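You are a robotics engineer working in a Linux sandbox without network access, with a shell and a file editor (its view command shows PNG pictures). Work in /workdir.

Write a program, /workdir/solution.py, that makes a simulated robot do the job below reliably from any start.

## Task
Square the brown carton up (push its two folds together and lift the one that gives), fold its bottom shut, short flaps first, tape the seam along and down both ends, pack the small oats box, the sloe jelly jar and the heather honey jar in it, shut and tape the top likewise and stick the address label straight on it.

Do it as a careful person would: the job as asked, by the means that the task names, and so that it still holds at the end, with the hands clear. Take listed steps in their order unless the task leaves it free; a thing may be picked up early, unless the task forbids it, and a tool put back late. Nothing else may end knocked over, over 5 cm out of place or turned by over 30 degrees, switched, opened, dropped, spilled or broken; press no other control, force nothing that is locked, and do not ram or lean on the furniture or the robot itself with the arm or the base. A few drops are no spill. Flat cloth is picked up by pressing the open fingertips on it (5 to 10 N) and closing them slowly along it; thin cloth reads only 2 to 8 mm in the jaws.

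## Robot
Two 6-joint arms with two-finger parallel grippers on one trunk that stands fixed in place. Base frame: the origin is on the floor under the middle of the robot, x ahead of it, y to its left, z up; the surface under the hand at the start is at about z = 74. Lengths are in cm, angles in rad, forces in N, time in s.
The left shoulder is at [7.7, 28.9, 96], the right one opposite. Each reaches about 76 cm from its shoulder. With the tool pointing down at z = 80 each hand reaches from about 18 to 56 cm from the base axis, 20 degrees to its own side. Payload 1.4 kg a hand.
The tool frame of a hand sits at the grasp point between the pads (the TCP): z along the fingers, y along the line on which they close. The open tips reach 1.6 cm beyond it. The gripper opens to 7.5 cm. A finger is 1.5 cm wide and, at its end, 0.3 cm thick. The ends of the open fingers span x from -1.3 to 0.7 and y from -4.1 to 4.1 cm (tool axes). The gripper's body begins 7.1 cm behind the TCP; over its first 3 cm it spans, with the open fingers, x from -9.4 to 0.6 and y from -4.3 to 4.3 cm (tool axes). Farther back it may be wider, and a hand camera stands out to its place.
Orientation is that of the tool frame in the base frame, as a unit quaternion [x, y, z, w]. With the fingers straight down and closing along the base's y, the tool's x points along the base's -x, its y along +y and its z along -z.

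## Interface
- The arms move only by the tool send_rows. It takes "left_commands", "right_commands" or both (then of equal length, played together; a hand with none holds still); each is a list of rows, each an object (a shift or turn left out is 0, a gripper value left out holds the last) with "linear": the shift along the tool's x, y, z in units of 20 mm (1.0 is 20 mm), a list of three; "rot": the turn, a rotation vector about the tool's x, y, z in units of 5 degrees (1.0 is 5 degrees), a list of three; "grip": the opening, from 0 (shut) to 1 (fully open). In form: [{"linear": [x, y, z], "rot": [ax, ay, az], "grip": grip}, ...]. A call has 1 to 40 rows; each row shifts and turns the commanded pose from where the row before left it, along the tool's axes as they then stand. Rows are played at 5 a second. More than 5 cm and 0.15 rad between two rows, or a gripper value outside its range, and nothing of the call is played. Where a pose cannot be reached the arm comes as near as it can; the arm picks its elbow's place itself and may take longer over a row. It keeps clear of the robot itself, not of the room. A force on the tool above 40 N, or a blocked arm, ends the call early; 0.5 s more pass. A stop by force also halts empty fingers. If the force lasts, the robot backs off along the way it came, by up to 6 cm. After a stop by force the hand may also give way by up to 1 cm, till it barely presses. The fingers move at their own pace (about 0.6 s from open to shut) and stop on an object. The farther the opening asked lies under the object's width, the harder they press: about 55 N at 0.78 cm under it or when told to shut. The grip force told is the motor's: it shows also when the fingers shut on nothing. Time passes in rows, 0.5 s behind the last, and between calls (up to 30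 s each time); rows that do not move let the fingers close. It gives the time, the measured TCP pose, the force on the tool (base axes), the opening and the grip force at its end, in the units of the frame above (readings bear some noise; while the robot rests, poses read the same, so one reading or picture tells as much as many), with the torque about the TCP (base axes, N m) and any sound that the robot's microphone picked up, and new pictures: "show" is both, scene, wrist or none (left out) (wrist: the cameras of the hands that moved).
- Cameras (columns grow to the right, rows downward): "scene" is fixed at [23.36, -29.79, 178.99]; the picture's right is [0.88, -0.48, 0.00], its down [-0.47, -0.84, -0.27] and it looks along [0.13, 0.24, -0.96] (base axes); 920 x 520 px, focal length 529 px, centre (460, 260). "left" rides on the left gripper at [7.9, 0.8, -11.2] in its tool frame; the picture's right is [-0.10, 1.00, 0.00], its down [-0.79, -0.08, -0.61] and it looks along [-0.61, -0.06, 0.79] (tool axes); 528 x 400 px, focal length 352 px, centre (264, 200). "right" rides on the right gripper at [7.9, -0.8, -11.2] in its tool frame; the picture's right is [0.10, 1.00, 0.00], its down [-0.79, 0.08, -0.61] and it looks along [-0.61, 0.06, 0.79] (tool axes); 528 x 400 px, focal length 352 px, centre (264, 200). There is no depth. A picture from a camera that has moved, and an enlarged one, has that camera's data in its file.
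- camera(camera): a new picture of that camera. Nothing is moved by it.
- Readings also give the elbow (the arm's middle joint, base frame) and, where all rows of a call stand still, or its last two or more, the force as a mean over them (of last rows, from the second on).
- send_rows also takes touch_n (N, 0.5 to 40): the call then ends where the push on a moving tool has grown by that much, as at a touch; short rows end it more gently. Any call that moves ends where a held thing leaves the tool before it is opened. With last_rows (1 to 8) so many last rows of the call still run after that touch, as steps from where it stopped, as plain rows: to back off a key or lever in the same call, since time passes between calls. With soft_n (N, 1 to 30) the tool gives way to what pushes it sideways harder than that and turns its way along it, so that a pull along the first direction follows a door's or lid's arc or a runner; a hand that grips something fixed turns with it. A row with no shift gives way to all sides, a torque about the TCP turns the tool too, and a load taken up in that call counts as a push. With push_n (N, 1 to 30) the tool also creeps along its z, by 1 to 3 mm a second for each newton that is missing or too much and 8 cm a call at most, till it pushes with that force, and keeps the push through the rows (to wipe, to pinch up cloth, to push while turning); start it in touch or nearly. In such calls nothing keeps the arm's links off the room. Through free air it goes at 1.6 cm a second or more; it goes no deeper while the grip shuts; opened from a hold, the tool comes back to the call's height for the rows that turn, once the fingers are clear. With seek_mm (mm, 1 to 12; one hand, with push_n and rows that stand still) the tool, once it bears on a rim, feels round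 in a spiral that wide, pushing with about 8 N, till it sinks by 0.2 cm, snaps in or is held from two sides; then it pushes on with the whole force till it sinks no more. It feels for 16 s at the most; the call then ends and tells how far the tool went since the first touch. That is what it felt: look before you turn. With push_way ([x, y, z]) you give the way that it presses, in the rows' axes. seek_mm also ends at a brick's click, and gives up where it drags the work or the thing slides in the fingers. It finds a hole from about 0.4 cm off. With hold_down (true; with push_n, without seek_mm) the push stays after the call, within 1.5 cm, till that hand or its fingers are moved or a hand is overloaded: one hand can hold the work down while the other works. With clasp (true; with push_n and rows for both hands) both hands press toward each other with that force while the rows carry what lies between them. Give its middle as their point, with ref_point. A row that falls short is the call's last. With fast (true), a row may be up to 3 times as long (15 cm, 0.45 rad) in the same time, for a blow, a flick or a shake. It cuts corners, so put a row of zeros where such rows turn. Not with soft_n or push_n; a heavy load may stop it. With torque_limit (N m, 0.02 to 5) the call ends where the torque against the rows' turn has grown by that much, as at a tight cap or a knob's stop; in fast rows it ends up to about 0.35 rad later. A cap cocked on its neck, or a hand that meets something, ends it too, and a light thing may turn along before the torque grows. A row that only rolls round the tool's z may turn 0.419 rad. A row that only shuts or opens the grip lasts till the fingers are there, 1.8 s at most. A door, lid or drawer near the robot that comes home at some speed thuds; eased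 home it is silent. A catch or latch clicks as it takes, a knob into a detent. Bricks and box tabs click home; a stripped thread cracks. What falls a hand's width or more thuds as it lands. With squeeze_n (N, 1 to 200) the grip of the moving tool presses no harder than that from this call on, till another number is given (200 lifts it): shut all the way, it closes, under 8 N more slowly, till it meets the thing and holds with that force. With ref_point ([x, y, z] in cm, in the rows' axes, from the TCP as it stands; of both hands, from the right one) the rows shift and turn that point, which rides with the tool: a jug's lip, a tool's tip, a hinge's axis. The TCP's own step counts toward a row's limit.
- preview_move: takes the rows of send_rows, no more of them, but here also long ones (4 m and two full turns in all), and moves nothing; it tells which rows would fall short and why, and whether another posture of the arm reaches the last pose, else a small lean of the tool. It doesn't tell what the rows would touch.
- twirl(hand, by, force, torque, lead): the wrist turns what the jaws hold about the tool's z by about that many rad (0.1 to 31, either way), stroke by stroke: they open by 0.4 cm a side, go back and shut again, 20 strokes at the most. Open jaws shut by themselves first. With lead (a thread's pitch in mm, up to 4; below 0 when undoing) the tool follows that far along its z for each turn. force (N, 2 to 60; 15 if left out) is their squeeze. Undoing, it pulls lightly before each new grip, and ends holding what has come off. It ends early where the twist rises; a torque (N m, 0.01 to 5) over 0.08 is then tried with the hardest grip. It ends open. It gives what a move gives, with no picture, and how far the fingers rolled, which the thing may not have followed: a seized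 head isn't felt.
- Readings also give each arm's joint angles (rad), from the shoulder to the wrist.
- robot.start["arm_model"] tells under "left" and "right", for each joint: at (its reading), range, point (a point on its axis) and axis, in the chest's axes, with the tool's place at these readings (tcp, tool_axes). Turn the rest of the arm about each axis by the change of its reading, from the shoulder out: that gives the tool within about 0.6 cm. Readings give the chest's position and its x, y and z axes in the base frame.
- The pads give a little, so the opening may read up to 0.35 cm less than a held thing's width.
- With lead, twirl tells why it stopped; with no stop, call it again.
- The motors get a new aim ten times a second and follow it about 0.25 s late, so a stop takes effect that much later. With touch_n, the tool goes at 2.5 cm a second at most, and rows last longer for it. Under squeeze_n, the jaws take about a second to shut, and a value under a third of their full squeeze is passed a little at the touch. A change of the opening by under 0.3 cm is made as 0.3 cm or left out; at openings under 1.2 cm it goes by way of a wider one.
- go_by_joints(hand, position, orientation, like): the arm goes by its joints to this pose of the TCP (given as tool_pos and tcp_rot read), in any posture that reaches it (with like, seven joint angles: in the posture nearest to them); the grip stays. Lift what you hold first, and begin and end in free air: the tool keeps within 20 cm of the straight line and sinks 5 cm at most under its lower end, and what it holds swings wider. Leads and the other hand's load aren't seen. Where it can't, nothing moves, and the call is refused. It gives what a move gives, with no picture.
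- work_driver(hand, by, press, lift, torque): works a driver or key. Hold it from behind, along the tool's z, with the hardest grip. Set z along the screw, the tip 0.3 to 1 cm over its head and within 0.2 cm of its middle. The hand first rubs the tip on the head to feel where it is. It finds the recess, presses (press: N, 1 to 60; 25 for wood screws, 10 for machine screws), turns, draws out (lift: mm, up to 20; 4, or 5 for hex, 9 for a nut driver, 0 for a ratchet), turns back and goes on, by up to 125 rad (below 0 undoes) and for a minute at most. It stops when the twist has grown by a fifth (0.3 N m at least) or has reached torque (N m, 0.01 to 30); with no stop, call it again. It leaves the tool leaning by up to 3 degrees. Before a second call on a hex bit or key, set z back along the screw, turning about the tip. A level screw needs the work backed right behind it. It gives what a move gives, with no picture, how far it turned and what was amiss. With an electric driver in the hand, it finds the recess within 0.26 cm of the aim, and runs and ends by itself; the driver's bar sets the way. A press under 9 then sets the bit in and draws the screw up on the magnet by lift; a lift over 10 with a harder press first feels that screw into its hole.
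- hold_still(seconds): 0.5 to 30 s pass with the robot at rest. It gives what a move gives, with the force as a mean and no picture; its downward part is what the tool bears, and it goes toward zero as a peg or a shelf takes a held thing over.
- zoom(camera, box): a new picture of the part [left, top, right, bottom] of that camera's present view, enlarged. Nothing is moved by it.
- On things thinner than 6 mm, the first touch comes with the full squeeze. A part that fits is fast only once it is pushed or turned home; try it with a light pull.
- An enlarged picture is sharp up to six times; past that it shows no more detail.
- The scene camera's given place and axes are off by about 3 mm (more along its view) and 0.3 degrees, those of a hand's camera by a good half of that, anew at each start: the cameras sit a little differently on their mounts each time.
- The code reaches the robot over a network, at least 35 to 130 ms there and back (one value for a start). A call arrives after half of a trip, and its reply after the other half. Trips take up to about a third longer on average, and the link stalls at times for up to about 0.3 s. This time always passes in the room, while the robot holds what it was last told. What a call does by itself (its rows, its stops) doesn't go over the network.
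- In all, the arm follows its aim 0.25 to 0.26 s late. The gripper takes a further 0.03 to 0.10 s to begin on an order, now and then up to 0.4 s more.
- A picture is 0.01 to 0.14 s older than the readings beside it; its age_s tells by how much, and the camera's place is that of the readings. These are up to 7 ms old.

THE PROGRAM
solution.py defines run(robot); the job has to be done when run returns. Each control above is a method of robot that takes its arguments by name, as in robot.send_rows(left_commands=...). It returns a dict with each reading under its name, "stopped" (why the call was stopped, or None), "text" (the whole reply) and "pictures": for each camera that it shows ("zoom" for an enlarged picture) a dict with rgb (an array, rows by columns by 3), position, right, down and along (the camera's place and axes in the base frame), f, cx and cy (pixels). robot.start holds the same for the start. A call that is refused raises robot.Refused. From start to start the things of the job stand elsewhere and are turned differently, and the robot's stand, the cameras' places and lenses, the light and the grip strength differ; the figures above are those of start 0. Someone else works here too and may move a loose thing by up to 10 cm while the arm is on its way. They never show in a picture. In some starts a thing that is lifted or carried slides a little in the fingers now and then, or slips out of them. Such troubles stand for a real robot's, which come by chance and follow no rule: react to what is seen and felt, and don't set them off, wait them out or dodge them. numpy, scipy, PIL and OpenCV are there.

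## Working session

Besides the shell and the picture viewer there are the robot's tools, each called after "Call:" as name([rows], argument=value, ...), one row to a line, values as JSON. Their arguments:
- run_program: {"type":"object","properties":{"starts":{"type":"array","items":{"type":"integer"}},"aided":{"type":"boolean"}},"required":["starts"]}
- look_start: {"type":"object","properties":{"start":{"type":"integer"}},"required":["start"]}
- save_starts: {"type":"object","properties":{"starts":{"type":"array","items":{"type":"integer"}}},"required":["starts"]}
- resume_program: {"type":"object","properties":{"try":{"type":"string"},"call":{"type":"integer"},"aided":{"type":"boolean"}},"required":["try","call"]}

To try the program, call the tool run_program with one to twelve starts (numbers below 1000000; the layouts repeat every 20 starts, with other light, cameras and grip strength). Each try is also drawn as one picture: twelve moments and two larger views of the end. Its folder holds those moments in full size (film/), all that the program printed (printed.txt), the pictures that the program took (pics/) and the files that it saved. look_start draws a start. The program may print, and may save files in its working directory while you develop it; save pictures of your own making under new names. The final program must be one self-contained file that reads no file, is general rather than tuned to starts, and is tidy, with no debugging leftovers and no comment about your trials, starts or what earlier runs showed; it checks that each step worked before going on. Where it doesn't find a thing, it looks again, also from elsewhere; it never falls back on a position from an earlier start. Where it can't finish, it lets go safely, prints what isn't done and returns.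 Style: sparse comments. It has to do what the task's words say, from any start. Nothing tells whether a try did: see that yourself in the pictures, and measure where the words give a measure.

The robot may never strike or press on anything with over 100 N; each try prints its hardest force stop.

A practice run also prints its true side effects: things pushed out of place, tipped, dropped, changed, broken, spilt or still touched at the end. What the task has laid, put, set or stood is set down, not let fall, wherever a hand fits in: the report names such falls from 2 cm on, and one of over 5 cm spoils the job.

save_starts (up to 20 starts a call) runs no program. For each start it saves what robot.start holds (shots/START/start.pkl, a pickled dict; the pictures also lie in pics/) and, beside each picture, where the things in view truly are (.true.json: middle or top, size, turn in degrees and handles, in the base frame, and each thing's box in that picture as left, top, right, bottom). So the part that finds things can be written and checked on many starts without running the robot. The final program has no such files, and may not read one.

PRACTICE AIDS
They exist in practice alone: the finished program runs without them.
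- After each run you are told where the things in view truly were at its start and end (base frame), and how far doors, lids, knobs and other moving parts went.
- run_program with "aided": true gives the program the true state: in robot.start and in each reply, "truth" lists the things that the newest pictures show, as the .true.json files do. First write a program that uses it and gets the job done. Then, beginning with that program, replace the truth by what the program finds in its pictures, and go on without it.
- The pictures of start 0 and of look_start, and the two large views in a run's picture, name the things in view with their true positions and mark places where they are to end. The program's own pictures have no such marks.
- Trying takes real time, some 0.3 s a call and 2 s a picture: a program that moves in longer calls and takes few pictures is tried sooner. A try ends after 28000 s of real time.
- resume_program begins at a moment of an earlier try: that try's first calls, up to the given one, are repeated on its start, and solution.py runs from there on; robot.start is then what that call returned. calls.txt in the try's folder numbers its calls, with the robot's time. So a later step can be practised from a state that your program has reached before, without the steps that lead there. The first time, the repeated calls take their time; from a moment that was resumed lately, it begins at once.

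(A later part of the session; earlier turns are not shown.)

```bash
cd /workdir/dev; cat s_open.py s_flaps.py s_pack.py
```

```text
# ---------------------------------------------------------------- squaring the carton up

def pick(hand, variants, blocks, enough=2.0, **how):
    """Of (cost, poses, ...) variants, the one with the best of room and cost, after its room."""
    best = -99.0, -99.0, variants[0]
    for variant in sorted(variants, key=lambda v: v[0]):
        room = enough
        for T in variant[1]:
            if room - variant[0] <= best[0]:
                break
            room = min(room, margin(hand, T, blocks, **how))
        if room - variant[0] > best[0]:
            best = room - variant[0], room, variant
    return best[1:]


def folds(flat):
    e, n = level(flat.a)
    front = flat.wall("front")[0] * [1, 1, 0] + TABLE * Z
    return front - LONG * e, front + (LONG + 2 * SHORT) * e, e, n


def swung(P, e, angle):
    """The right hand's pose once the fold that it pushes at P has swung up to this angle."""
    rise = lambda a: (2 * SHORT - min(1.5, (a - 2) / 40)) * (e * math.cos(rad(a)) + Z * math.sin(rad(a)))
    return tip(apply(P, TIP) + rise(angle) - rise(2), turn(np.cross(Z, e), rad(min(angle / 4, 12))) @ P[:3, :3])


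def opening_hands(flat, blocks):
    A, C, e, n = folds(flat)
    lefts, rights = [], []
    for k, s in itertools.product((0, 0.35, -0.35), (-1, 1)):
        for lean in (0.8, 0.55):
            R = axes(-Z + lean * e + k * n, x=s * n)
            at = [tip(A - d * e + 0.3 * Z, R) for d in (1.3, 3.5)]
            lefts.append((abs(k) + 0.8 - lean, at + [backed(at[0], 0, 6), tip(A + 7 * e + 4.5 * Z, turn(n, -0.2) @ R)]))
        for lean in (0.5, 0.4):
            P = tip(C + 2.5 * e + 0.3 * Z, axes(-Z - lean * e + 0.7 * k * n, x=s * n))
            rights.append((abs(k) + 2 * (0.5 - lean), [P, swung(P, e, 55), pose(-4 * e) @ swung(P, e, 108), tip(C - 9 * e + 4 * Z, turn(n, 0.1) @ P[:3, :3])]))
    return pick("left", lefts, blocks), pick("right", rights, blocks)


def raising(carton, goal, foot, tilt, roll, slant):
    """Poses and openings of the right hand as it takes the upper flap and stands the carton up on its far end."""
    a, n = level(carton.a)
    edge = carton.wall("back")[0] + (HINGE["back"] + FLAP) * carton.u + BOARD / 2 * Z + 1 * a
    length, high = HINGE["back"] + FLAP + foot, edge[2] - TABLE
    start = edge + length * n - high * Z
    end = goal.wall("front")[0] * [1, 1, 0] + TABLE * Z + (start - carton.wall("front")[0]) @ a * goal.a
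    spin, peak = wrap(azimuth(goal.a) - azimuth(a)), deg(math.atan2(length - 4, high))

    def grasp(s, up, pitch, opening, deep=4.0, off=0.0, lift=0.0):
        a, n = level(turn(Z, s * spin) @ carton.a)
        up, pitch = rad(up), rad(pitch)
        at = start + s * (end - start) + (high * math.sin(up) - length * math.cos(up)) * n + (length * math.sin(up) + high * math.cos(up) + lift) * Z
        z, over = n * math.cos(pitch) - Z * math.sin(pitch), n * math.sin(pitch) + Z * math.cos(pitch)
        return tip(at + deep * z + (opening / 2 - off) * over, axes(z - math.tan(rad(slant)) * a, y=roll * over))
    openings = [min(OPENING, 4 * math.tan(rad(tilt * k)) + 0.9) for k in (1, 0.75, 0.5, 0.25, 0)]
    reach = [grasp(0, 0, tilt, OPENING, deep, 2.3) for deep in (-2.5, 1)]
    scoop = [grasp(0, tilt * k / 4, tilt, w) for k, w in enumerate(openings)]
    peak = max(peak, tilt + 2)
    lift = [grasp(0.1, peak, peak, 0, lift=1), grasp(1, peak, peak, 0, lift=1), grasp(1, peak + 4, peak + 2, 0, lift=-0.5),
            grasp(1, 76, 70, 0, lift=-0.5), grasp(1, 90, 80, 0, lift=-0.3)]
    return reach, scoop, openings, lift


def raising_hand(carton, goal, foot, blocks):
    variants = []
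    for tilt, roll, slant in itertools.product((45, 55), (1, -1), (0, 20, -20)):
        plan = raising(carton, goal, foot, tilt, roll, slant)
        variants.append(((tilt - 45) / 30 + abs(slant) / 60, plan[0] + plan[1][::4] + plan[3][:2], plan))
    return pick("right", variants, blocks, opening=6.0)


class Opener(Mover):
    def flat_spot(self, flat, blocks):
        """Where the flat carton leaves the hands room to open it and stand it up."""
        here = folds(flat)[0] + LONG * flat.a
        spots = [(0.0, flat)]
        for x in np.arange(30, 58, 2.5):
            for y in np.arange(-30, 1, 2.5):
                for yaw in np.radians(np.arange(-108, -53, 9)):
                    cost = 0.4 + math.hypot(x - here[0], y - here[1]) / 40 + abs(wrap(yaw - azimuth(flat.a)))
                    spots.append((cost, lying((x, y), yaw, rad(2))))
        best = -99.0, flat
        for cost, spot in sorted(spots, key=lambda s: s[0]):
            room, need = 2.0, best[0] + cost
            if room <= need:
                break
            A, C, e, n = folds(spot)
            sheet = vec(*[(*(A + s * e + t * n + Z), 0.2) for s in np.linspace(0, 37, 9) for t in (-12.6, 0, 12.6)])
            room = min(room, clearance(sheet, blocks) + 0.5, sheet[:, 0].min() - self.edge + 5)
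            if room > need:
                room = min(room, *(r for r, _ in opening_hands(spot, blocks)))
            if room > need:
                room = min(room, raising_hand(lying(A + 9 * e, azimuth(e), rad(42)), standing((40, -16), rad(-80), 12.6, rad(55)), 12.6, blocks)[0] + 0.5)
            if room > need:
                best = room - cost, spot, room
        return best[1:]

    def drag(self, goal):
        (A, _, e, _), (A2, _, e2, _) = folds(self.carton), folds(goal)
        spin = wrap(azimuth(e2) - azimuth(e))

        def at(hand, s, along, lean, up):
            way, n = level(turn(Z, s * spin) @ e)
            middle = A + 18 * e + s * (A2 + 18 * e2 - A - 18 * e)
            return ease(hand, tip(middle + along * way + up * Z, axes(-Z + lean * way + 0.1 * n, x=-n)))
        paths = {}
        for h, along, lean in (("left", -11, 0.35), ("right", 11, -0.1)):
            variants = [(abs(d) / 10, [at(h, s, along + d * SIDE[h], lean, 1) for s in np.linspace(0, 1, 5)]) for d in (0, 3, -3)]
            paths[h] = pick(h, variants, self.around())[1][1]
        self.travel(**{h: backed(p[0], 0, 4) for h, p in paths.items()}, grips={"left": 0, "right": 0})
        self.move(**{h: [backed(p[0], 0, 1), pushing(h, p[0], -6 * Z)] for h, p in paths.items()}, speed=8)
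        pull = {h: 2.5 * (p[-1] - p[0])[:3, 3] / max(2, gap(p[0], p[-1])[0]) for h, p in paths.items()}
        self.move(**{h: [pushing(h, T, pull[h] - 6 * Z) for T in p] for h, p in paths.items()}, speed=7)
        self.move(**{h: [pushing(h, self.at(h), -2 * Z), ease(h, backed(self.at(h), 0, 5))] for h in SIDE}, speed=8)

    def push_open(self):
        """The left fingertips stop one fold; the corner of the right ones pushes into the notch of the other and lifts it."""
        A, C, e, n = folds(self.carton)
        (_, (_, left)), (_, (_, right)) = opening_hands(self.carton, self.around())
        L, R = left[0], right[0]
        self.travel(left=backed(L, 0, 5), right=backed(R, 0, 5), grips={"left": 0, "right": 0})
        self.move(left=[backed(L, 0, 0.8), pushing("left", L, -5 * Z)], right=[backed(R, 0, 0.8), pushing("right", R, -4 * Z)], speed=8)
        L = self.at("left")
        self.go("right", pushing("right", pose(-5 * e) @ self.at("right"), -3 * Z - 2 * e), speed=5)
        self.move(left=pushing("left", L, 6 * e - 6 * Z), right=pushing("right", self.at("right"), -6 * e - 3 * Z), speed=6)
        L, low = self.at("left"), self.at("right")
        span = lambda: np.linalg.norm(apply(self.at("right"), TIP) - apply(self.at("left"), TIP))

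        def press(steps, speed):
            line = lambda a: unit(2 * LONG * e + 2 * SHORT * (e * math.cos(rad(a)) + Z * math.sin(rad(a))))
            self.move(left=[pushing("left", L, F * e - 6 * Z) for a, F in steps], speed=speed,
                      right=[pushing("right", swung(R, e, a), -F * line(a)) for a, F in steps])
        for height in (0.65, 0.9, 0.45):
            self.move(left=pushing("left", L, -6 * Z), right=pose(1.5 * e + height * Z) @ low, speed=6)
            self.settle("right", pose(0.8 * e + height * Z) @ low, tries=3, within=0.1)
            self.move(left=pushing("left", L, 6 * e - 6 * Z), right=pushing("right", pose(-0.8 * e) @ self.aim["right"], -6 * e), speed=6)
            R, flat = self.at("right"), span()
            press([(6, 11), (10, 21), (18, 14), (28, 9), (42, 6)], 7); print('   open', height, apply(R,TIP)-apply(low,TIP), flat-span())
            if span() < flat - 1.2:
                press([(68, 4), (90, 3), (108, 3)], 8)
                break
            press([(20, 8), (3, 5)], 8)
        P = self.at("right"); self.look()
        self.move(left=[backed(L, 1, 1.5), backed(L, 5, 4)], right=[ease("right", pose(d * e + up * Z) @ P) for d, up in ((7, 2.5), (15, 3))], speed=10)

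    def stand_up(self, goal):
        room, (_, _, (reach, scoop, openings, lift)) = raising_hand(self.carton, goal, goal.o[2] - TABLE, self.around()); print('stand room', room)
        self.travel(right=reach[0], grips={"right": OPENING})
        self.go("right", [reach[1], scoop[0]], speed=8)
        path = [blend(A, B, s) for A, B in zip(scoop, scoop[1:]) for s in (0.25, 0.5, 0.75, 1)]
        self.play({"right": path}, {"right": np.interp(np.arange(1, 17) / 4, range(5), openings)})
        self.jaws("right", 0, squeeze_n=25); show(self,'pinch',('right',)); self.look(self.carton.but(self.carton.T@pose(R=turn(X,-0.7))))
        self.go("right", [ease("right", T) for T in lift], speed=8); show(self,'down',('right',)); self.look(goal)


# ---------------------------------------------------------------- folding an end shut

def tool_ways(tilts=(0, 12, 22, 33, 44)):
    for tilt in tilts:
        for lean in np.radians(np.arange(0, 360, 45 if tilt else 360)):
            for roll in np.radians(np.arange(0, 360, 30)):
                yield turn(np.cross(heading(lean), Z), rad(tilt)) @ turn(Z, roll) @ DOWN


WAYS = np.array(list(tool_ways()))
CREASE = {"left": 34, "right": 34, "front": 54, "back": 54}
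ACROSS = {"left": "right", "right": "left", "front": "back", "back": "front"}


def touching(p, R, push):
    """Tool pose whose shut fingertips just meet a surface at p, pushing along `push`."""
    k = R.T @ unit(push)
    return tip(p, R, vec(-0.3 + 0.9 * np.clip(3 * k[0], -1, 1), 0.3 * np.clip(3 * k[1], -1, 1), 1.6))


def leaning(carton, hand, tilt):
    """Fingers down, camera toward the robot, and the hand leant to its own side."""
    return axes(-Z + math.tan(rad(tilt)) * SIDE[hand] * carton.a, x=-carton.b)


def on_flap(carton, name, along, r, angle, off=0.0):
    """A place on the flap's outer face and the way to push there."""
    middle, way, inward, _ = carton.wall(name)
    f = rad(angle)
    push = inward * math.cos(f) - carton.u * math.sin(f)
    return middle + HINGE[name] * carton.u + along * way + r * (carton.u * math.cos(f) + inward * math.sin(f)) - (BOARD + off) * push, push


def flap_step(carton, name, along, angle, r, off=0.0):
    return (*on_flap(carton, name, along, r, angle, off), carton.but(**{name: rad(angle)}), name + " flap")


def wall_step(carton, name, along, off):
    return (*on_flap(carton, name, along, -1.0, 0, off), carton, name)


def pinching(carton, name, along, tilt, roll, deep=3.4):
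    middle, way, inward, _ = carton.wall(name)
    p = middle + (HINGE[name] + FLAP - deep) * carton.u + along * way - BOARD / 2 * inward
    return tip(p, axes(-carton.u + math.tan(rad(tilt)) * way, x=roll * way))


def shearing_hands(now, spot, blocks):
    upright = standing(now.o, azimuth(now.a), 12.6, now.angle)
    states = [upright.but(blend(upright.T, spot.T, s), a) for s, a in ((0, now.angle), (0.5, rad(65)), (1, rad(90)), (1, rad(120)), (1, rad(148)))]
    rooms, holds = [], {}
    for h, name, places in (("left", "front", (-8.8, -7.5, -6)), ("right", "right", (0, -2, 2))):
        variants = []
        for tilt, roll, along in itertools.product((12, 24, 36, 44), (1, -1), places):
            way = [pinching(c, name, along, tilt, roll) for c in states]
            cramped = max(0, 1.0 + 0.1 - margin(h, way[0], upright.blocks(name + " flap", name), 4.5))
            if holds:
                cramped += max(0, 2 - apart(balls("left", holds["left"][-1]), balls(h, way[-1])))
            variants.append((abs(tilt - 24) / 60 + abs(along - places[0]) / 10 + cramped, way))
        room, (cost, holds[h]) = pick(h, variants, blocks)
        rooms.append(room - cost)
    return rooms + [min(apart(balls("left", A), balls("right", B)) for A, B in zip(*holds.values()))], holds


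PLOUGH = (22, 5.6, 0, 5), (42, 5.8, 0, 7.5), (58, 5.7, 0.15, 8.5), (75, 5.0, 0.55, 10.5), (91, 4.3, 1, 15)
HOOK = (30, 30, BOARD, 4.6, 0), (52, 50, BOARD, 4.6, 2), (63, 38, 1.9, 4.8, 9), (73, 16, 3.0, 5.0, 11), (83, -3, 3.7, 5.1, 12), (91, -3, 4.5, 5.2, 19)


def astride(carton, name, along, tilt, roll, angle, lean, opening, r):
    """Tool pose with the outer fingertip on a flap and the inner one beyond its edge."""
    _, way, inward, _ = carton.wall(name)
    up, across = (carton.u * math.cos(rad(a)) + inward * math.sin(rad(a)) for a in (lean, lean + 90))
    return tip(on_flap(carton, name, along, r, angle)[0] + opening / 2 * across, axes(math.tan(rad(tilt)) * way - up, x=roll * way))


def back_hand(carton, blocks, deep):
    variants, flap = [], carton.blocks("back", "right flap")
    for tilt, roll, along, lean in itertools.product((-33, -22, -10, 0, 12), (1, -1), (5.7,) if deep else (3, 5), (0,) if deep else (0, 10, 20)):
        steps = (deg(carton.flaps['back']), lean, BOARD, 4.6), (0, 0, 4.0, -0.2) if deep else (lean, lean, BOARD, 4.6), *(step[:4] for step in HOOK)
        way = [astride(carton, "back", along + 2 * (roll > 0 and not deep), tilt, roll, *step) for step in steps]
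        cramped = deep * max(0, -clearance(balls("right", way[1], 4.0)[2 * len(FINGER):], flap))
        variants.append((abs(tilt + 22) / 60 + lean / 25 + along / 20 + 2 * cramped, way[1:], way))
    room,v = pick("right", variants, blocks, opening=3.0); print(v[0], carton.T[:3,:3].T@v[1][0][:3,2], carton.T[:3,:3].T@v[1][0][:3,0], [why('right',T,blocks,3.0) for T in v[2]])
    return room,v


def front_hand(carton, blocks, other):
    sweep = [block(*carton.but(back=rad(a)).panels()["back flap"]) for a in (25, 45, 65)]
    variants = []
    for along, tilt, (first, last), roll in itertools.product((-3, -5, -7), (33, 42), ((0, 35), (8, 35), (0, 45), (0, 25)), (0, -20)):
        at = lambda s: turn(carton.a, rad(first + s * (last - first))) @ leaning(carton, "left", tilt) @ turn(Z, -s * rad(roll))
        way = [touching(p, at(s), push) for a, r, s, _ in PLOUGH for p, push in [on_flap(carton, "front", along, r, a)]]
        start = touching(on_flap(carton, "front", along, 5.8, deg(carton.flaps["front"]), 3.2)[0], at(0), carton.b)
        cramped = max(0, 0.8 - clearance(balls("left", way[-1]), sweep))
        variants.append((cramped + abs(along) / 15 + tilt / 60 + first / 15 + last / 100, [start] + way))
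    room,v = pick("left", variants, blocks, other=other); print(v[0], carton.T[:3,:3].T@(apply(v[1][0],TIP)-carton.o), carton.T[:3,:3].T@v[1][0][:3,2], carton.T[:3,:3].T@v[1][-1][:3,2], [why('left',T,blocks,other=other) for T in v[1]])
    return room,v


def flaring_hand(carton, hand, name, along, most, blocks, other):
    """A fingertip bends the flap outward from within."""
    _, way, inward, _ = carton.wall(name)
    variants = []
    for tilt, lean, roll in itertools.product((0, 15, -15, 30, -30, 42, -42), (0, 10, -10, 22), (1, -1)):
        R = axes(math.tan(rad(tilt)) * way - math.tan(rad(lean)) * inward - Z, x=roll * way)
        steps = []
        for angle, r, off in ((0, 5.6, 2.5), (most / 3, 5.6, 0), (2 * most / 3, 5.4, 0), (most, 5.2, 0)):
            p, push = on_flap(carton, name, along, r, angle, -BOARD - off)
            steps.append((touching(p, R, -push), -push * (0 if off else (0.45 - angle / 110) * CREASE[name] / r)))
        variants.append((abs(tilt) / 60 + abs(lean) / 40, [T for T, _ in steps] + [backed(steps[0][0], 0, 3)], steps))
    return pick(hand, variants, blocks + carton.blocks(name + " flap", name), other=other)


class Folder(Opener):
    def flare(self):
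        """Bends the short flaps outward, to make room for the hand."""
        ways = {h: flaring_hand(self.carton, h, h, -2.5, -55, self.around(), None)[1][2] for h in SIDE}; print('   flare',[self.carton.T[:3,:3].T@w[0][0][:3,2] for w in ways.values()])
        self.travel(**{h: ease(h, backed(way[0][0], 0, 4)) for h, way in ways.items()}, grips={"left": 0, "right": 0})
        self.move(**{h: [pushing(h, T, force) for T, force in way] for h, way in ways.items()}, speed=8); self.look()
        self.move(**{h: [way[1][0], ease(h, backed(way[0][0], 0, 4))] for h, way in ways.items()}, speed=10)

    def spread(self):
        """Bends the long flaps outward, or the short ones would catch on them. The left hand has the front one."""
        carton, held = self.carton, self.at("left")
        room, (_, _, way) = flaring_hand(carton, "right", "back", 5, -25, self.around(), self.cloud("left")); print('   spread',room,carton.T[:3,:3].T@way[0][0][:3,2])
        hinge = carton.wall("front")[0] + HINGE["front"] * carton.u
        bent = lambda angle: ease("left", pose(hinge, turn(carton.a, rad(angle))) @ pose(-hinge) @ held)
        self.travel(right=ease("right", backed(way[0][0], 0, 4)), grips={"right": 0})
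        self.move(right=[pushing("right", T, force) for T, force in way], speed=8,
                  left=[pushing("left", bent(7 * k), -force * [1, 1, 0] - 2 * Z) for k, (_, force) in enumerate(way)]); self.look()
        self.move(right=[way[1][0], ease("right", backed(way[0][0], 0, 4))], left=bent(7), speed=10); self.look()

    def finger_way(self, hand, steps, wanted, other=None):
        """The hand's best orientation for fingertip steps (place, push, carton, panel pushed)."""
        fixed = self.around()
        raked = lambda c, name: name.endswith("flap") and c.flaps[name[:-5]] < rad(40)
        scenes = [(fixed + c.blocks(name), [] if raked(c, name) else [block(*c.panels()[name])]) for _, _, c, name in steps]
        best = -99.0, None, None
        for price, R in sorted(((3.5 * gap(pose(R=R), pose(R=wanted))[1], R) for R in turn(Z, azimuth(steps[0][2].a)) @ WAYS), key=lambda w: w[0]):
            room = 1.8
            for (p, push, _, _), (blocks, worked) in zip(steps[::-1], scenes[::-1]):
                if room - price <= best[0]:
                    break
                room = min(room, margin(hand, touching(p, R, push), blocks, worked=worked, other=other))
            if room - price > best[0]:
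                best = room - price, room, R
        c=steps[0][2]; print('   finger', hand, c.T[:3,:3].T@best[2][:,2], c.T[:3,:3].T@best[2][:,0], *[why(hand, touching(p, best[2], push), b, worked=w, other=other) for (p,push,_,_),(b,w) in zip(steps,scenes)])
        return best[2]

    def shear(self, spot):
        """Both hands work the creases past square, so that the carton stays square."""
        room, holds = shearing_hands(self.carton, spot, self.around()); print('   shear', room)
        self.travel(**{h: ease(h, backed(way[0], 4.5)) for h, way in holds.items()}, grips={"left": 4.5, "right": 4.5})
        self.move(**{h: way[0] for h, way in holds.items()}, speed=8)
        self.move(**{h: way[0] for h, way in holds.items()}, rest=2, grips={"left": 0, "right": 0}, squeeze_n=25); show(self,'pinch'); self.look()
        up = lambda T: backed(T, 0, 0.8)
        self.move(**{h: [up(T) for T in way] for h, way in holds.items()}, speed=10); show(self,'sheared'); self.look()
        self.move(**{h: [up(way[3]), up(way[2]), way[2]] for h, way in holds.items()}, speed=10); show(self,'square'); self.look(spot)

    def let_go(self, hand, opening=3.0):
        self.jaws(hand, opening)
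        self.go(hand, ease(hand, backed(self.aim[hand], 4.5)), speed=10)

    def pinch(self, hand, name, along):
        carton, other = self.carton, self.cloud(OTHER[hand])
        variants = [(abs(tilt - 25 * SIDE[hand]) / 60 + abs(d) / 6, [pinching(carton, name, along + d, tilt, roll)])
                    for tilt in (-44, -33, -22, -10, 10, 22, 33, 44) for roll in (1, -1) for d in (0, -2, 2)]
        room, (_, (T,)) = pick(hand, variants, self.around() + carton.blocks(name, name + " flap"), opening=4.5, other=other); print('   pinch', round(room,1))
        self.travel(**{hand: ease(hand, backed(T, 4.5))}, grips={hand: 4.5})
        self.go(hand, T, speed=8)
        self.jaws(hand, 0, squeeze_n=25)

    def rake(self, most):
        """Fingertips fold short flaps in to these angles, past level so that they stay down. An idle hand holds the carton.
        They push beside the front flap, or the carton would shear."""
        carton, ways = self.carton, {}
        holder = next((h for h in SIDE if h not in most), None)
        held = holder and self.at(holder)
        for hand, last in most.items():
            inward = carton.wall(hand)[2]
            arc = [(42, 6.4, -5.7), (62, 6.0, -5.5), (80, 5.5, -5.2), (100, 5.1, -5), (min(last, 128), 4.9, -5), (last, 4.9, -5)]
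            steps = [flap_step(carton, hand, arc[0][2], 0, 4.8, 3.0)] + [flap_step(carton, hand, along, a, r) for a, r, along in arc]
            R = self.finger_way(hand, steps, leaning(carton, hand, 0 if holder else 8), self.cloud(holder) if holder else None)
            if hand == 'left' and holder: R = axes(carton.T[:3,:3] @ vec(0.14, 0.14, -0.98), x=-carton.b)
            start, *way = [touching(p, turn(np.cross(Z, inward), rad(max(0, deg(c.flaps[hand]) - 135) / 3)) @ R, push) for p, push, c, _ in steps]
            start = pose(inward) @ start
            while clearance(balls(hand, start)[:-LINKS], [block(*carton.panels()[hand + " flap"])]) < 1.5:
                start = pose(-0.5 * inward) @ start
            ways[hand] = start, [(T, on_flap(carton, hand, 0, r, max(30, a - 12))[1], CREASE[hand] * min(1.25, 0.6 + a / 200) / r)
                                 for T, (a, r, _) in zip(way, arc)]
        self.travel(**{h: ease(h, way[0]) for h, way in ways.items()}, grips=dict.fromkeys(ways, 0))
        more, brace, drift = dict.fromkeys(ways, 0.0), np.zeros(3), np.zeros(3)
        for k in range(6):
            step = {h: way[1][k] for h, way in ways.items()}
            for _ in range(3):
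                force = {h: (need + more[h]) * push for h, (_, push, need) in step.items()}
                aims = {h: pushing(h, pose(drift) @ step[h][0], force[h]) for h in step}
                if holder:
                    aims[holder] = pushing(holder, held, brace - sum(force.values()) * [1, 1, 0] - 2 * Z)
                self.move(**aims, speed=10)
                if holder:
                    drift = carton.a * ((apply(self.at(holder), TIP) - apply(held, TIP)) @ carton.a)
                lag = {h: (apply(T, TIP) + drift - apply(self.at(h), TIP)) @ push for h, (T, push, _) in step.items()}
                if k == 5: print('   lag',lag,end=''); self.look()
                more, brace = {h: np.clip(more[h] + 1.5 * lag[h], 0, 4) for h in step}, 0.6 * brace - drift
                if max(lag.values()) < 0.8:
                    break
        back = {h: [pose(drift) @ T for T, _, _ in way[1][4:0:-1]] for h, way in ways.items()}
        self.move(**{h: way + [backed(way[-1], 0, 4)] for h, way in back.items()}, **{holder: held} if holder else {}, speed=15)

    def fold_long(self):
        """The right hand stands astride the back flap and keeps the short flap under it down;
        the left ploughs the front flap down with its sloped side and keeps it there."""
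        carton, fixed = self.carton, self.around()
        deep = carton.flaps["right"] < rad(84)
        room, (_, _, back) = back_hand(carton, fixed, deep); print('   back', room)
        room, (_, front) = front_hand(carton, fixed, np.vstack([balls("right", T, 4 if deep else 3) for T in back[1:]])); print('   front', room)
        self.travel(left=ease("left", pose(-3 * carton.a - carton.b) @ front[0]), grips={"left": 0})
        self.travel(right=ease("right", backed(back[0], 4.5)), grips={"right": 4.5})
        self.go("right", back[0], speed=8)
        down = -(9 if deep else 2) * Z
        if deep:
            self.go("right", [blend(back[0], back[1], 0.4), pushing("right", back[1], down)], grip=4.0, speed=6)
        else:
            self.go("right", back[1], grip=0, rest=3, squeeze_n=25)
        show(self,'astride',('right',)); self.look()
        self.go("left", ease("left", front[0]), speed=10)
        for T, (a, r, _, force) in zip(front[1:], PLOUGH):
            force = force * on_flap(carton, "front", 0, r, max(45, a - 5))[1]
            self.move(left=pushing("left", T, force), right=pushing("right", back[1], down - force * [1, 1, 0]), speed=8)
            print(a, carton.T[:3,:3].T@(apply(T,TIP)-apply(self.at('left'),TIP)), end=''); self.look()
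        if deep:
            self.go("right", back[0], speed=8)
            self.jaws("right", 0, squeeze_n=25)
        for T, (a, lean, opening, r, force) in zip(back[2:], HOOK):
            force = force * on_flap(carton, "back", 0, r, a - 5)[1]
            self.move(left=pushing("left", front[-1], -15 * Z - 0.3 * force * [1, 1, 0]), right=pushing("right", T, force), grips={"right": opening if opening > 1 else 0}, speed=8)
            print(a, carton.T[:3,:3].T@(apply(T,TIP)-apply(self.at('right'),TIP)), end=''); self.look()

    def hold_shut(self, along, force=19):
        """The left hand's open fingers press both long flaps down."""
        carton = self.carton
        variants = [(abs(tilt - 30) / 40, [astride(carton, "front", along, tilt, -1, 90, 0, 5.0, 5.0)]) for tilt in (20, 30, 40)]
        room, (_, (shut,)) = pick("left", variants, self.around(), opening=5.0, other=self.cloud("right")); print('   hold', room, shut[:3,0])
        self.travel(left=backed(shut, 0, 3), grips={"left": 5.0})
        self.go("left", [backed(shut, 0, 0.5), pushing("left", shut, -force * Z)], speed=8)
        self.held = shut

    def lift_off(self, hand):
        self.go(hand, [pushing(hand, self.at(hand), -3 * Z), ease(hand, backed(self.at(hand), 0, 4))], speed=10)


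# ---------------------------------------------------------------- packing

GOODS = {"oats": vec(9, 5, 3.6), "sloe": vec(5.2, 5.2, 6.2), "honey": vec(5.2, 5.2, 6.2)}
BERTHS = {"oats": (2.0, 4.0), "sloe": (5.8, -2.5), "honey": (-0.3, -2.5)}
FLOOR = -4.5


def holding(name, tilt):
    """The tool's pose in the frame of what it packs."""
    return tip((0, 0, GOODS[name][2] / 2 - 2.3), turn(Y, rad(tilt)) @ DOWN, vec(-0.5, 0, 1.4))


def bulk(name, hold):
    points = vec(*[(x, y, 0, 2.0) for x in (-2.9, 0, 2.9) for y in (-0.8, 0.8)] if name == "oats" else [(0, 0, z, 2.7) for z in (-0.9, 0.9)])
    return np.column_stack([apply(inv(hold), points[:, :3]), points[:, 3]])


def stowing(carton, name, blocks):
    """Poses of the left hand on its way up from where the thing belongs, and its hold on it."""
    (a, b), size, variants = BERTHS[name], GOODS[name], []
    for tilt, more in itertools.product((0, -8, -16, -24, -32), (0, 3, -3)):
        lean, hold = rad(3.6 * b + more), holding(name, tilt)
        berth = carton.T @ pose((a, b, FLOOR + size[1] / 2 * abs(math.sin(lean))), turn(X, lean)) @ pose(size[2] / 2 * Z)
        way = [pose(d * berth[:3, 2]) @ berth @ hold for d in (0, 3, 6)]
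        variants.append((abs(tilt) / 60 + abs(more) / 20, way, hold))
    r = pick("left", variants, blocks + carton.blocks(), opening=6.0); print([why('left',T,blocks+carton.blocks(),6.0) for T in r[1][1]], carton.T[:3,:3].T@r[1][1][0][:3,2]); return r


class Packer(Turner):
    def take(self, name, at, hold):
        turns = (0, 180) if name == "oats" else range(0, 360, 15)
        variants = []
        for k in turns:
            T = at @ pose(R=turn(Z, rad(k))) @ hold
            variants.append((abs(solve("left", T)[0][5]) / 3, [T, backed(T, 0, 5)]))
        room, (_, (T, above)) = pick("left", variants, self.around(name) + self.carton.blocks(), opening=OPENING, other=self.cloud("right")); print('   take', name, room)
        self.travel(left=above, grips={"left": OPENING})
        self.go("left", backed(T, 0, 0.5), speed=8)
        self.settle("left", T)
        self.jaws("left", 0, squeeze_n=15 if name == "oats" else 25); show(self,'gripped',('left',))
        self.load["left"], self.weight["left"] = bulk(name, hold), [(1.5 * Z, 0 * Z)]
        del self.things[name]
        self.go("left", self.bearing("left", above), speed=10)

    def stow(self, name):
        room, (cost, (T, above, _), hold) = stowing(self.carton, name, self.around(name)); print('   stow', name, room, cost)
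        self.take(name, self.goods[name], hold)
        held, up = inv(hold)[:3, 3], unit(above[:3, 3] - T[:3, 3])
        way = [ease("left", pose(d * up) @ T, held) for d in (18.5, 14, 10, 6, 3, 0)]
        self.travel(left=way[0]); self.picture('left')
        self.go("left", [self.bearing("left", W) for W in way[1:-1]], speed=8)
        self.settle("left", way[-2])
        self.go("left", backed(way[-1] @ inv(way[-2]) @ self.aim["left"], 0, -0.7), speed=5); show(self,'down',('left',))
        self.jaws("left", self.width("left") + 1.3)
        self.load["left"], self.weight["left"] = (), ()
        self.go("left", way[-2:0:-1], speed=10)
```

```bash
cd /workdir/dev; cat s_tape.py dbg.py
```

```text
# ---------------------------------------------------------------- taping

ROLLER, WHEEL, WEIGHT = vec(22.9, -3.35, 0), 1.25, vec(11, 1, 0)
GRIP = pose((4.5, 0, -0.9), axes(vec(math.sin(rad(18)), 0, -math.cos(rad(18))), x=X))
GUN = vec((-4.5, 0, 0, 1.7), (-1.5, 0, 0, 1.7), (12.4, 2.6, 0, 3.0), *[(12.4 + 3.3 * math.cos(a), 2.6 + 3.3 * math.sin(a), w, 2.1) for a in np.radians(np.arange(0, 360, 45)) for w in (-1.2, 1.2)],
          *[(u, v, w, 1.3) for u, v in ((22.9, -3.35), (20.5, -1.5), (18, -2.5)) for w in (-1.7, 1.7)])


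def gun_at(p, way, slope):
    """The gun with its roller at p; its handle leans by `slope` the way that it goes."""
    u, v = -Z * math.cos(rad(slope)) - way * math.sin(rad(slope)), Z * math.sin(rad(slope)) - way * math.cos(rad(slope))
    return tip(p, np.column_stack([u, v, np.cross(u, v)]), ROLLER)


class Taper(Folder):
    def wielding(self, gun, force=0 * Z):
        roller = apply(inv(self.grip), ROLLER)
        return self.bearing("right", ease("right", gun @ self.grip, roller), (force, roller))

    def take_gun(self):
        T = self.gun @ GRIP
        self.travel(right=backed(T, 0, 7), grips={"right": 6})
        self.go("right", backed(T, 0, 1), speed=8)
        self.settle("right", T)
        self.jaws("right", 0, squeeze_n=200)
        self.grip, self.home = GRIP, self.at("right")
        self.load["right"] = np.column_stack([apply(inv(GRIP), GUN[:, :3]), GUN[:, 3]])
        self.weight["right"] = [(5 * Z, apply(inv(GRIP), WEIGHT))]
        self.cradle = self.things.pop("gun")
        self.go("right", [self.wielding(self.gun), self.wielding(backed(self.gun, 0, 10))], speed=8)

    def roller(self):
        return apply(self.at("right") @ inv(self.grip), ROLLER)

    def put_gun(self):
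        self.grip = GRIP
        gun = self.home @ inv(GRIP)
        self.travel(right=backed(self.home, 0, 9))
        self.go("right", [self.wielding(backed(gun, 0, 2.5)), self.wielding(gun)], speed=5)
        self.go("right", self.home, speed=3)
        self.settle("right", self.home, tries=1)
        self.jaws("right", 6)
        self.load["right"], self.weight["right"], self.things["gun"] = (), (), self.cradle
        self.go("right", ease("right", backed(self.aim["right"], 0, 7)), speed=10)

    def roll(self, *steps):
        """Takes the roller through (along, up, slope, force along, force up) steps."""
        c = self.carton
        self.go("right", [self.wielding(gun_at(c.o + a * c.a + u * c.u, -c.a, slope), fa * c.a + fu * c.u) for a, u, slope, fa, fu in steps], speed=4)

    def stroke(self):
        """Tapes up the right end and along the seam, while the left hand holds the carton till the tape does."""
        c, top, end = self.carton, HINGE["front"] + BOARD + WHEEL, LONG + BOARD + WHEEL
        low = top - WHEEL - 5.8
        self.travel(right=gun_at(c.o + (end + 6) * c.a + low * c.u, -c.a, -8) @ self.grip); self.sight_gun('start')
        self.roll((end + 2, low, -8, 0, 0)); self.sight_gun('near')
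        self.roll((end, low, -8, -5, 0), (end, top - 1.5, -8, -5, 0.5)); self.sight_gun('up', False)
        self.roll((end, top + 0.35, -8, -1.5, 0.5), (end - 1.3, top + 0.35, -6, -1, -0.5), (10, top, -3, -1, -5), (4, top, 5, -1, -6)); self.sight_gun('top')
        self.go("left", [pushing("left", self.held, -5 * Z), backed(self.held, 0, 3)], speed=8)
        self.travel(left=ASIDE["left"])
        self.roll((-7, top, 5, -0.3, -6)); self.sight_gun('end')
        self.roll((-10, top, 5, 0, -3), (-12, top + 0.3, 3, 0, 0), (-18, top + 0.3, -5, 0, 0)); self.sight_gun('beyond')
        for down in (2, 3.5, 5):
            self.roll((-18, top - down, -5, 0, 0)); self.sight_gun('cut')
            if "snap" in self.last["text"]:
                break
        self.roll((-19, top + 4, 0, 0, 0)); self.sight_gun('off')


# ---------------------------------------------------------------- turning the carton

def spinning_hands(carton, spot, by, blocks):
    """Two fingertips that turn the carton from opposite walls as they take it to the spot."""
    states = [carton.but(pose(carton.o + s * (vec(*spot[:2], carton.o[2]) - carton.o), turn(Z, s * by) @ carton.T[:3, :3])) for s in np.linspace(0, 1, 7)]
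    plans = []
    for walls in itertools.permutations(HINGE, 2):
        if ACROSS[walls[0]] != walls[1]:
            continue
        rooms, ways = [], {}
        for hand, name in zip(SIDE, walls):
            variants = []
            for roll, tilt, lean in itertools.product((1, -1), (0.2, 0.45, 0.7), (0, 0.45, -0.45)):
                way = []
                for c in states:
                    middle, _, inward, half = c.wall(name)
                    along = np.cross(inward, Z)
                    p = middle + math.copysign(half - 2, by) * along + 2.8 * Z - BOARD * inward
                    way.append((touching(p, axes(tilt * inward + lean * along - Z, x=roll * along), inward), inward))
                cramped = max(0, 1.2 - margin(hand, way[0][0], worked=carton.blocks()))
                variants.append((tilt + abs(lean) + cramped, [T for T, _ in way[::2]], way))
            room, (cost, _, ways[hand]) = pick(hand, variants, blocks)
            rooms.append(room - cost)
        rooms += [apart(balls("left", A), balls("right", B)) - 3.5 for (A, _), (B, _) in zip(*ways.values())]
        plans.append((min(rooms), ways, states[-1]))
    return max(plans, key=lambda plan: plan[0])


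def tumbled(carton, spot, s):
    """The carton part of the way through a quarter turn that takes its top away from the robot."""
    c = carton.but(pose(carton.o + s * (vec(*spot[:2], carton.o[2]) - carton.o), turn(carton.a, -s * math.pi / 2) @ carton.T[:3, :3]))
    return c.but(pose((TABLE + BOARD / 2 - c.cloud()[:, 2].min()) * Z) @ c.T)


def clasping_hands(carton, spot, blocks):
    """Fingertips on the end walls, at places from which the carton hangs a quarter turn on."""
    parts = np.linspace(0, 1, 7)
    states, rooms, ways = [tumbled(carton, spot, s) for s in parts], [], {}
    pivot = vec(0, -5.2, -2.0)
    for hand in SIDE:
        inward, variants = SIDE[hand] * carton.a, []
        for slope, middle, roll in itertools.product((25, 35, 45), range(-30, 16, 15), (0, 45, 135, 180, -45, -135)):
            way = []
            for c, s in zip(states, parts):
                down = turn(carton.a, rad(middle - 50 * (s - 0.5))) @ -Z
                R = axes(math.cos(rad(slope)) * inward + math.sin(rad(slope)) * down, x=np.cross(inward, down)) @ turn(Z, rad(roll))
                way.append(touching(apply(c.T, pivot) - (LONG + BOARD) * inward, R, inward))
            cramped = max(0, 1.6 - min(margin(hand, way[k], worked=states[k].blocks()) for k in (0, 6)))
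            variants.append((slope / 60 + abs(middle) / 100 + abs(math.sin(rad(roll))) + cramped, way[::2], way))
        room, (cost, _, ways[hand]) = pick(hand, variants, blocks)
        rooms.append(room - cost)
    return min(rooms), ways, states[-1]


class Turner(Taper):
    def tumble(self, spot):
        room, ways, after = clasping_hands(self.carton, spot, self.around()); print('   tumble', room, *[self.carton.T[:3,:3].T@w[0][:3,k] for w in ways.values() for k in (2,0)])
        inward = {h: SIDE[h] * self.carton.a for h in SIDE}
        off = lambda h, T, up=0: ease(h, pose(up * Z - 2.5 * inward[h]) @ T)
        hold = lambda h, T, up, lift=0.7: pushing(h, ease(h, backed(T, 0, up)), 11 * inward[h] + lift * Z)
        self.travel(**{h: off(h, way[0], 2) for h, way in ways.items()}, grips={"left": 0, "right": 0})
        self.move(**{h: [off(h, way[0]), way[0], hold(h, way[0], 0, 0)] for h, way in ways.items()}, speed=7); show(self,'clasp'); self.look()
        self.move(**{h: [hold(h, T, 1.0) for T in way] for h, way in ways.items()}, speed=8, spin=0.4); show(self,'turned'); self.look(after)
        self.move(**{h: [hold(h, way[-1], -1.2, 0), backed(way[-1], 0, -0.5), off(h, way[-1]), off(h, way[-1], 3)] for h, way in ways.items()}, speed=7)
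        self.look(after)

    def spin(self, spot, by):
        room, ways, after = spinning_hands(self.carton, spot, by, self.around()); print('   spin', room)
        self.travel(**{h: ease(h, pose(4 * Z - 2 * way[0][1]) @ way[0][0]) for h, way in ways.items()}, grips={"left": 0, "right": 0})
        self.move(**{h: [pose(-2 * way[0][1]) @ way[0][0]] + [pushing(h, T, 0.8 * inward) for T, inward in way] for h, way in ways.items()}, speed=8)
        self.move(**{h: [ease(h, pose(up * Z - 2.5 * way[-1][1]) @ way[-1][0]) for up in (0, 5)] for h, way in ways.items()}, speed=10)
        self.look(after)


import pickle, os
np.set_printoptions(precision=2, suppress=True, linewidth=160, legacy='1.25')
QUIET = False
def show(rig, tag, hands=('left','right')):
    if QUIET: return
    s = f"[{rig.last['time']:.1f}] {tag}"
    for h in hands:
        T, C = rig.at(h), rig.aim[h]
        s += f" | {h[0]} {np.round(T[:3,3],1)} e{np.round(T[:3,3]-C[:3,3],1)} r{deg(gap(T,C)[1]):.1f} F{np.round(rig.force(h)).astype(int)} w{rig.width(h):.2f}"
    if rig.last['stopped']: s += ' STOP ' + rig.last['stopped'][:110]
    t = rig.last['text']
    for line in t.split('\n'):
        if not (line.startswith(('time','left_','right_','chest','left joints','right joints','stopped'))): s += ' // ' + line[:200]
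    print(s)
_scene = {}
def snap(rig, c, span=50):
    if 'p' not in _scene:
        _scene['p'] = rig.robot.start.get('pictures',{}).get('scene') or rig.picture('scene')
    p = _scene['p']
    u, v = project(p, c); k = p['f'] / ((np.asarray(c)-p['position'])@p['along']) * span / 2
    kx = k*920/520
    u = np.clip(u, min(kx,460), 920-min(kx,460)); v = np.clip(v, min(k,260), 520-min(k,260))
    return rig.picture('scene', [max(0,u-kx), max(0,v-k), min(920,u+kx), min(520,v+k)])
def truth(rig, name, fresh=None):
    src = fresh if fresh is not None else rig.last
    for t in src.get('truth') or []:
        if t['name'] == name: return t
def carton_state(rig, tag=''):
    if QUIET: return
    T = rig.robot.zoom(camera='scene', box=[0,0,920,520]).get('truth') if False else rig._truth
    s = tag
    for t in T:
        n = t['name']
        if n == 'brown carton': s += f" front{t['centre']} yaw{t['yaw']} tilt{t['tilt']}"
        elif n.startswith('brown carton') and 'now' in t: s += ' ' + ''.join(w[0] if w not in('bottom','top','back') else {'bottom':'B','top':'T','back':'k'}[w] for w in n.split()[2:]) + f"={t['now']:.1f}"
        elif n == 'red tape gun': s += f" gun{t['centre']} yaw{t['yaw']} tilt{t['tilt']}"
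    print('   truth:', s)
LOG = []
def _pic(self, camera, box=None):
    r = self.robot.camera(camera=camera) if box is None else self.robot.zoom(camera=camera, box=[int(round(b)) for b in box])
    self._truth = r.get('truth') or []
    LOG.append({'cam':camera,'truth':self._truth,'left':self.at('left'),'right':self.at('right'),'aim':dict(self.aim),'last':{k:v for k,v in self.last.items() if k!='pictures'}})
    if not QUIET: pickle.dump(LOG, open('log.pkl','wb'))
    return r['pictures'][camera if box is None else 'zoom']
Rig.picture = _pic
def view_pose(hand, target, dirs, dists=(24,28,20,32), row=90):
    """best reachable tool pose whose camera sees target at the given row, looking along one of dirs"""
    p, Rm = mount(hand)
    best = None
    for d in dirs:
        d = unit(d)
        for dist in dists:
            for roll in np.arange(0, 360, 15):
                x0 = np.cross(d, Z) if abs(d[2]) < 0.99 else Y
                Rc = axes(d, x=turn(d, rad(roll)) @ x0) @ turn(X, -math.atan((200-row)/352))
                R = Rc @ Rm.T
                T = pose(np.asarray(target) - d*dist - R @ p, R)
                q, room = solve(hand, T)
                low = min(apply(T, vec(a,b,c))[2] for a,b,c in [(0,4,2),(0,-4,2),(-9.4,4.5,-7),(-9.4,-4.5,-7),(9,0,-11)])
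                sc = min(room,0.3) - 0.02*abs(q[5]) - 0.002*abs(dist-dists[0]) - max(0, 78-low)
                if best is None or sc > best[0]: best = (sc, T)
    if best[0] < -0.04: print('  ! view pose poor', best[0])
    return best[1]
def best_roll(hand, p, z, y):
    c = [tip(p, axes(z, y=s*np.asarray(y))) for s in (1, -1)]
    return max(c, key=lambda T: min(solve(hand, T)[1], 0.3) - 0.01*abs(solve(hand, T)[0][5]))[:3,:3]

def choose(hand, points, z, y=None, x=None, cone=25, at=TIP):
    """orientation near the wanted one that keeps room at all points"""
    best = None
    for R0 in ([axes(z, y=s*np.asarray(y)) for s in (1,-1)] if y is not None else [axes(z, x=x)]):
        for a in np.linspace(-cone, cone, 7):
            for b in np.linspace(-cone, cone, 7):
                for c in (-cone, 0, cone):
                    rv = np.radians([a,b,c]); R = R0 @ Rotation.from_rotvec(rv).as_matrix()
                    sc = min(0.2, min(solve(hand, tip(p, R, at))[1] for p in points))*5 - np.linalg.norm(rv)
                    if best is None or sc > best[0]: best = (sc, R)
    return best[1]

KP = vec(80,80,80,10,10,10)
def jac(hand, T, at):
    q = solve(hand, T)[0]; p = apply(chain(hand,q)[0], at)
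    return q, np.column_stack([(apply(chain(hand, q+1e-4*d)[0], at)-p)/1e-4 for d in np.eye(6)])
def loaded(hand, T, F, at=TIP):
    """aim that puts the tool at T while it pushes with F"""
    q, J = jac(hand, T, at)
    return chain(hand, q + J.T@np.asarray(F,float)/100/KP)[0]
def flat_frame(robot):
    t = [t for t in robot.start['truth'] if t['name']=='brown carton back wall'][0]
    yaw = [t for t in robot.start['truth'] if t['name']=='brown carton inside'][0]['yaw']
    e = vec(math.cos(rad(yaw)), math.sin(rad(yaw)), 0); n = np.cross(Z, e)
    return vec(*t['centre'][:2], 74) - 15*e, e, n
def peek(rig, tag=''):
    rig.picture('scene'); carton_state(rig, tag)

RESUME = None
class Counting:
    def __init__(s, robot, n=0):
        s.r, s.n, s.start, s.Refused = robot, n, robot.start, robot.Refused
    def __getattr__(s, name):
        f = getattr(s.r, name)
        def g(**k):
            out = f(**k); s.n += 1
            return out
        return g
def begin(robot):
    rig = Job(Counting(robot, RESUME['n'] if RESUME else 0))
    if RESUME:
        rig.aim = RESUME['aim']; rig.last = RESUME['last']; _scene.update(RESUME['scene']); rig.__dict__.update(thaw(RESUME.get('mem',{})))
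    return rig, (RESUME['state'] if RESUME else None)
def ck(rig, name, state=None):
    if QUIET: return
    sc = {'p': {k:v for k,v in _scene['p'].items() if k!='rgb'}} if 'p' in _scene else {}
    pickle.dump({'n':rig.robot.n,'aim':rig.aim,'last':{k:v for k,v in rig.last.items() if k!='pictures'},'state':state,'scene':sc,'name':name,'mem':freeze({k:v for k,v in rig.__dict__.items() if k not in ('robot','last','aim','_truth')})}, open(f'ck_{name}.pkl','wb'))
    print(f'-- ck {name} call {rig.robot.n}')
def thing(rig, name):
    for t in (getattr(rig,'_truth',None) or []) + (rig.robot.start.get('truth') or []):
        if t['name'] == name: return t
def others(rig, skip=('brown carton','small oats','sloe','heather','label feeder')):
    if QUIET: return
    for t in rig._truth:
        if not t['name'].startswith(skip): print('     ', {k:v for k,v in t.items() if k not in ('box',)})
def gun_true(g, guess):
    def res(x):
        R=Rotation.from_rotvec(x).as_matrix()@guess[:3,:3]
        h=np.array(g['handles'][0]); c=np.array(g['centre'])
        half=np.abs(R[2])@vec(30.7,12.5,5.8)/2
        return np.r_[(R@vec(9.4,1.65,0)-(c-h))/0.1, wrap(math.atan2(R[1,0],R[0,0])-rad(g['yaw']))*57/0.4*math.hypot(R[0,0],R[1,0]), (deg(math.acos(np.clip(R[2,2],-1,1)))-g['tilt'])/0.4, (2*half-(g['foot_top_z'][1]-g['foot_top_z'][0]))/0.1]
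    s=least_squares(res,np.zeros(3)+1e-3)
    return pose(g['handles'][0],Rotation.from_rotvec(s.x).as_matrix()@guess[:3,:3])
def burdened(hand, T, loads):
    """aim that puts the tool at T under outside forces [(point in tool axes, force)]"""
    q = solve(hand, T)[0]; tau = np.zeros(6)
    for at, F in loads:
        tau += jac(hand, T, at)[1].T @ np.asarray(F,float)/100
    return chain(hand, q - tau/KP)[0]

def carton_true(rig):
    """frame (a: left to right, b: front to back, c) and wall angle from the truth of the newest picture"""
    T = {t['name'][13:]:t for t in rig._truth if t['name'].startswith('brown carton')}
    th = [t['now'] if k != 'back wall' else 180-t['now'] for k,t in T.items() if k.endswith('wall')]
    def parts(x):
        a, b, c = Rotation.from_rotvec(x[3:6]).as_matrix().T; c = -c
        s = a*math.cos(x[6]) + b*math.sin(x[6]); m = a*math.sin(x[6]) - b*math.cos(x[6])
        W = {'front':(-7.5*s,-b,5.08),'back':(7.5*s,b,5.08),'left':(-11*a,-m,4.62),'right':(11*a,m,4.62)}
        out = []
        for k,t in T.items():
            w = k.split()
            if k == '': out.append(x[:3]+W['front'][0]+0.175*W['front'][1]-t['centre'])
            elif k.endswith('wall'): out.append(x[:3]+W[w[0]][0]+0.175*W[w[0]][1]-t['centre'])
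            elif k.endswith('flap'):
                up = c if w[1]=='top' else -c; o,nrm,h = W[w[0]]; f = rad(t['now'])
                out.append(x[:3]+o+h*up+3.8*(up*math.cos(f)-nrm*math.sin(f))+0.175*(nrm*math.cos(f)+up*math.sin(f))-t['centre'])
        return np.r_[np.concatenate(out), [10*(x[6]-rad(v)) for v in th]]
    best = min((least_squares(parts, np.r_[40,-20,82,r,1.3]) for r in Rotation.random(6,random_state=1).as_rotvec()), key=lambda s:s.cost)
    a, b, c = Rotation.from_rotvec(best.x[3:6]).as_matrix().T
    flaps = {k.split()[0][0].replace('b','k')+k.split()[1][0].upper():t['now'] for k,t in T.items() if k.endswith('flap')}
    print(f"   o{np.round(best.x[:3],1)} yaw{deg(math.atan2(a[1],a[0])):.0f} {np.round(-c,2) if abs(c[2])<0.999 else ''} th{deg(best.x[6]):.1f}", ' '.join(f'{k}={v:.0f}' for k,v in sorted(flaps.items(), key=lambda kv:kv[0][::-1]) if abs(v)>3.5))
    return best.x[:3], a, b, -c, best.x[6], flaps
def spy(rig, fake=None):
    rig.picture('scene')
    return fake if QUIET else carton_true(rig)

_play = Rig.play
def _play2(self, paths, grips=None, **o):
    stop = _play(self, paths, grips, **o)
    if not QUIET and 'heard' in self.last['text']: print('   ~', self.last['time'], [l for l in self.last['text'].split('\n') if 'heard' in l])
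    if stop and not QUIET:
        extra = [l[:220] for l in self.last['text'].split('\n') if not l.startswith(('time','left','right','chest'))]
        print('   ! stop at', self.last['time'], str(stop)[:200], extra if not self.last['stopped'] else '')
    return stop
Rig.play = _play2

def freeze(x):
    if isinstance(x, Carton): return ('CARTON', x.T, x.angle, x.flaps, x.lower)
    if isinstance(x, dict): return {k:freeze(v) for k,v in x.items() if k!='rgb'}
    return x
def thaw(x):
    if isinstance(x, tuple) and len(x)==5 and isinstance(x[0],str) and x[0]=='CARTON': return Carton(*x[1:])
    if isinstance(x, dict): return {k:thaw(v) for k,v in x.items()}
    return x
def true_things(rig):
    for t in (rig.robot.start.get('truth') or []) + (getattr(rig,'_truth',None) or []):
        n = t['name']
        if n in ('small oats box','label feeder') or n.endswith('jar'):
            k = {'small oats box':'oats','label feeder':'feeder'}.get(n, n.split()[0].replace('heather','honey'))
            rig.things.pop(n,None); rig.__dict__.setdefault('goods',{})[k] = pose(t['centre'], turn(Z,rad(t['yaw'])))
            if k not in getattr(rig,'packed',()): rig.things[k] = [block(pose(t['centre'], turn(Z,rad(t['yaw']))), t['size'], 2.4 if n.endswith('jar') else 0)]
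        elif n == 'address label': rig.things[n] = [block(pose(t['centre'], turn(Z,rad(t['yaw']))), t['size'])]
        elif n == 'carton leaflet':
            rig.things[n] = [block(pose(t['centre'], turn(Z,rad(t['yaw'])))@pose((0,-3.8,0),turn(X,rad(-20))), (42,2,28.2))]
        elif n == 'red tape gun' and t['tilt'] < 3 and t['centre'][2] < 77.5:
            G = pose(t['handles'][0], turn(Z,rad(t['yaw']))); rig.gun = G
            rig.things['gun'] = [block(G,(12,3.2,2.4)), block(G@pose((12.4,2.6,0)),(10.7,10.7,5.8),2.5), block(G@pose((20,-2,0)),(9,6,5.8))]
def true_carton(rig, guess, end='B'):
    rig.picture('scene')
    if QUIET: return guess
    o,a,b,c,th,fl = carton_true(rig); true_things(rig)
    cands=[]
    for end,other,u in (('B','T',-c),('T','B',c)):
        for sa in (1,-1):
            bb=np.cross(u,sa*a); sb=np.sign(bb@b)
            names=dict(zip('lr',('left','right')[::sa])); names.update(zip('fk',('front','back')[::int(sb)]))
            T=pose(o,np.column_stack([sa*a,bb,u]))
            cands.append(Carton(T, th if sa*sb>0 else math.pi-th, {n:rad(fl.get(k+end,deg(guess.flaps[n]))) for k,n in names.items()}, {n:rad(fl.get(k+other,deg(guess.lower[n]))) for k,n in names.items()}))
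    return min(cands,key=lambda k:gap(k.T,guess.T)[1])

def why(hand, T, blocks=(), opening=0.0, load=(), worked=(), other=None):
    q, room = solve(hand, T); joints = chain(hand, q)[1]; cloud = balls(hand, T, opening, load, joints)
    upper = np.column_stack([np.linspace(joints[0], joints[1], 8), [4.1] * 8])
    d = {'j%d'%np.argmin(np.minimum(q-LOW,HIGH-q)) if room>=np.minimum(q-LOW,HIGH-q).min()-1e-9 else 'reach':30*room, 'stand':clearance(cloud[:-7],[STAND]), 'self':apart(cloud[:-12],cloud[-7:]), 'worked':1+clearance(cloud[TIPS:],worked), 'other':99 if other is None else apart(cloud,other)-1.5,
         'table':1.0 + (cloud[TIPS:, 2] - cloud[TIPS:, 3]).min() - TABLE}
    for i,b in enumerate(blocks): d['b%d'%(i-len(blocks))] = clearance(cloud,[b])
    k = min(d,key=d.get); return f'{k}:{d[k]:.1f}'

class Job(Packer):
    def look(self, guess=None):
        self.carton = true_carton(self, guess or self.carton)
        return self.carton
    def sight_gun(self, tag='', fix=True):
        import io,contextlib
        if QUIET: return
        with contextlib.redirect_stdout(io.StringIO()): c = self.look()
        g = thing(self,'red tape gun'); T = gun_true(g, self.at('right')@inv(self.grip))
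        M = c.T[:3,:3].T; r = M@(apply(T,ROLLER)-c.o); m = M@(apply(self.at('right')@inv(GRIP),ROLLER)-c.o)
        print('  ', tag, 'o',np.round(c.o[:2],1),round(deg(azimuth(c.a))),'roller', np.round(r,1), 'nominal-true', np.round(m-r,1), 'psi %.0f' % deg(math.atan2(T[:3,0]@c.a, -T[2,0])), 'w', np.round(M@T[:3,2],2))
        if fix: self.grip = inv(T)@self.at('right')

def goods_in(rig):
    c=rig.carton
    for t in rig._truth:
        if t['name'].endswith(('jar','oats box')): print('     ', t['name'], np.round(apply(inv(c.T),t['centre']),2), 'yaw', round(t['yaw']-deg(azimuth(c.a))), 'tilt', t.get('tilt'))
```

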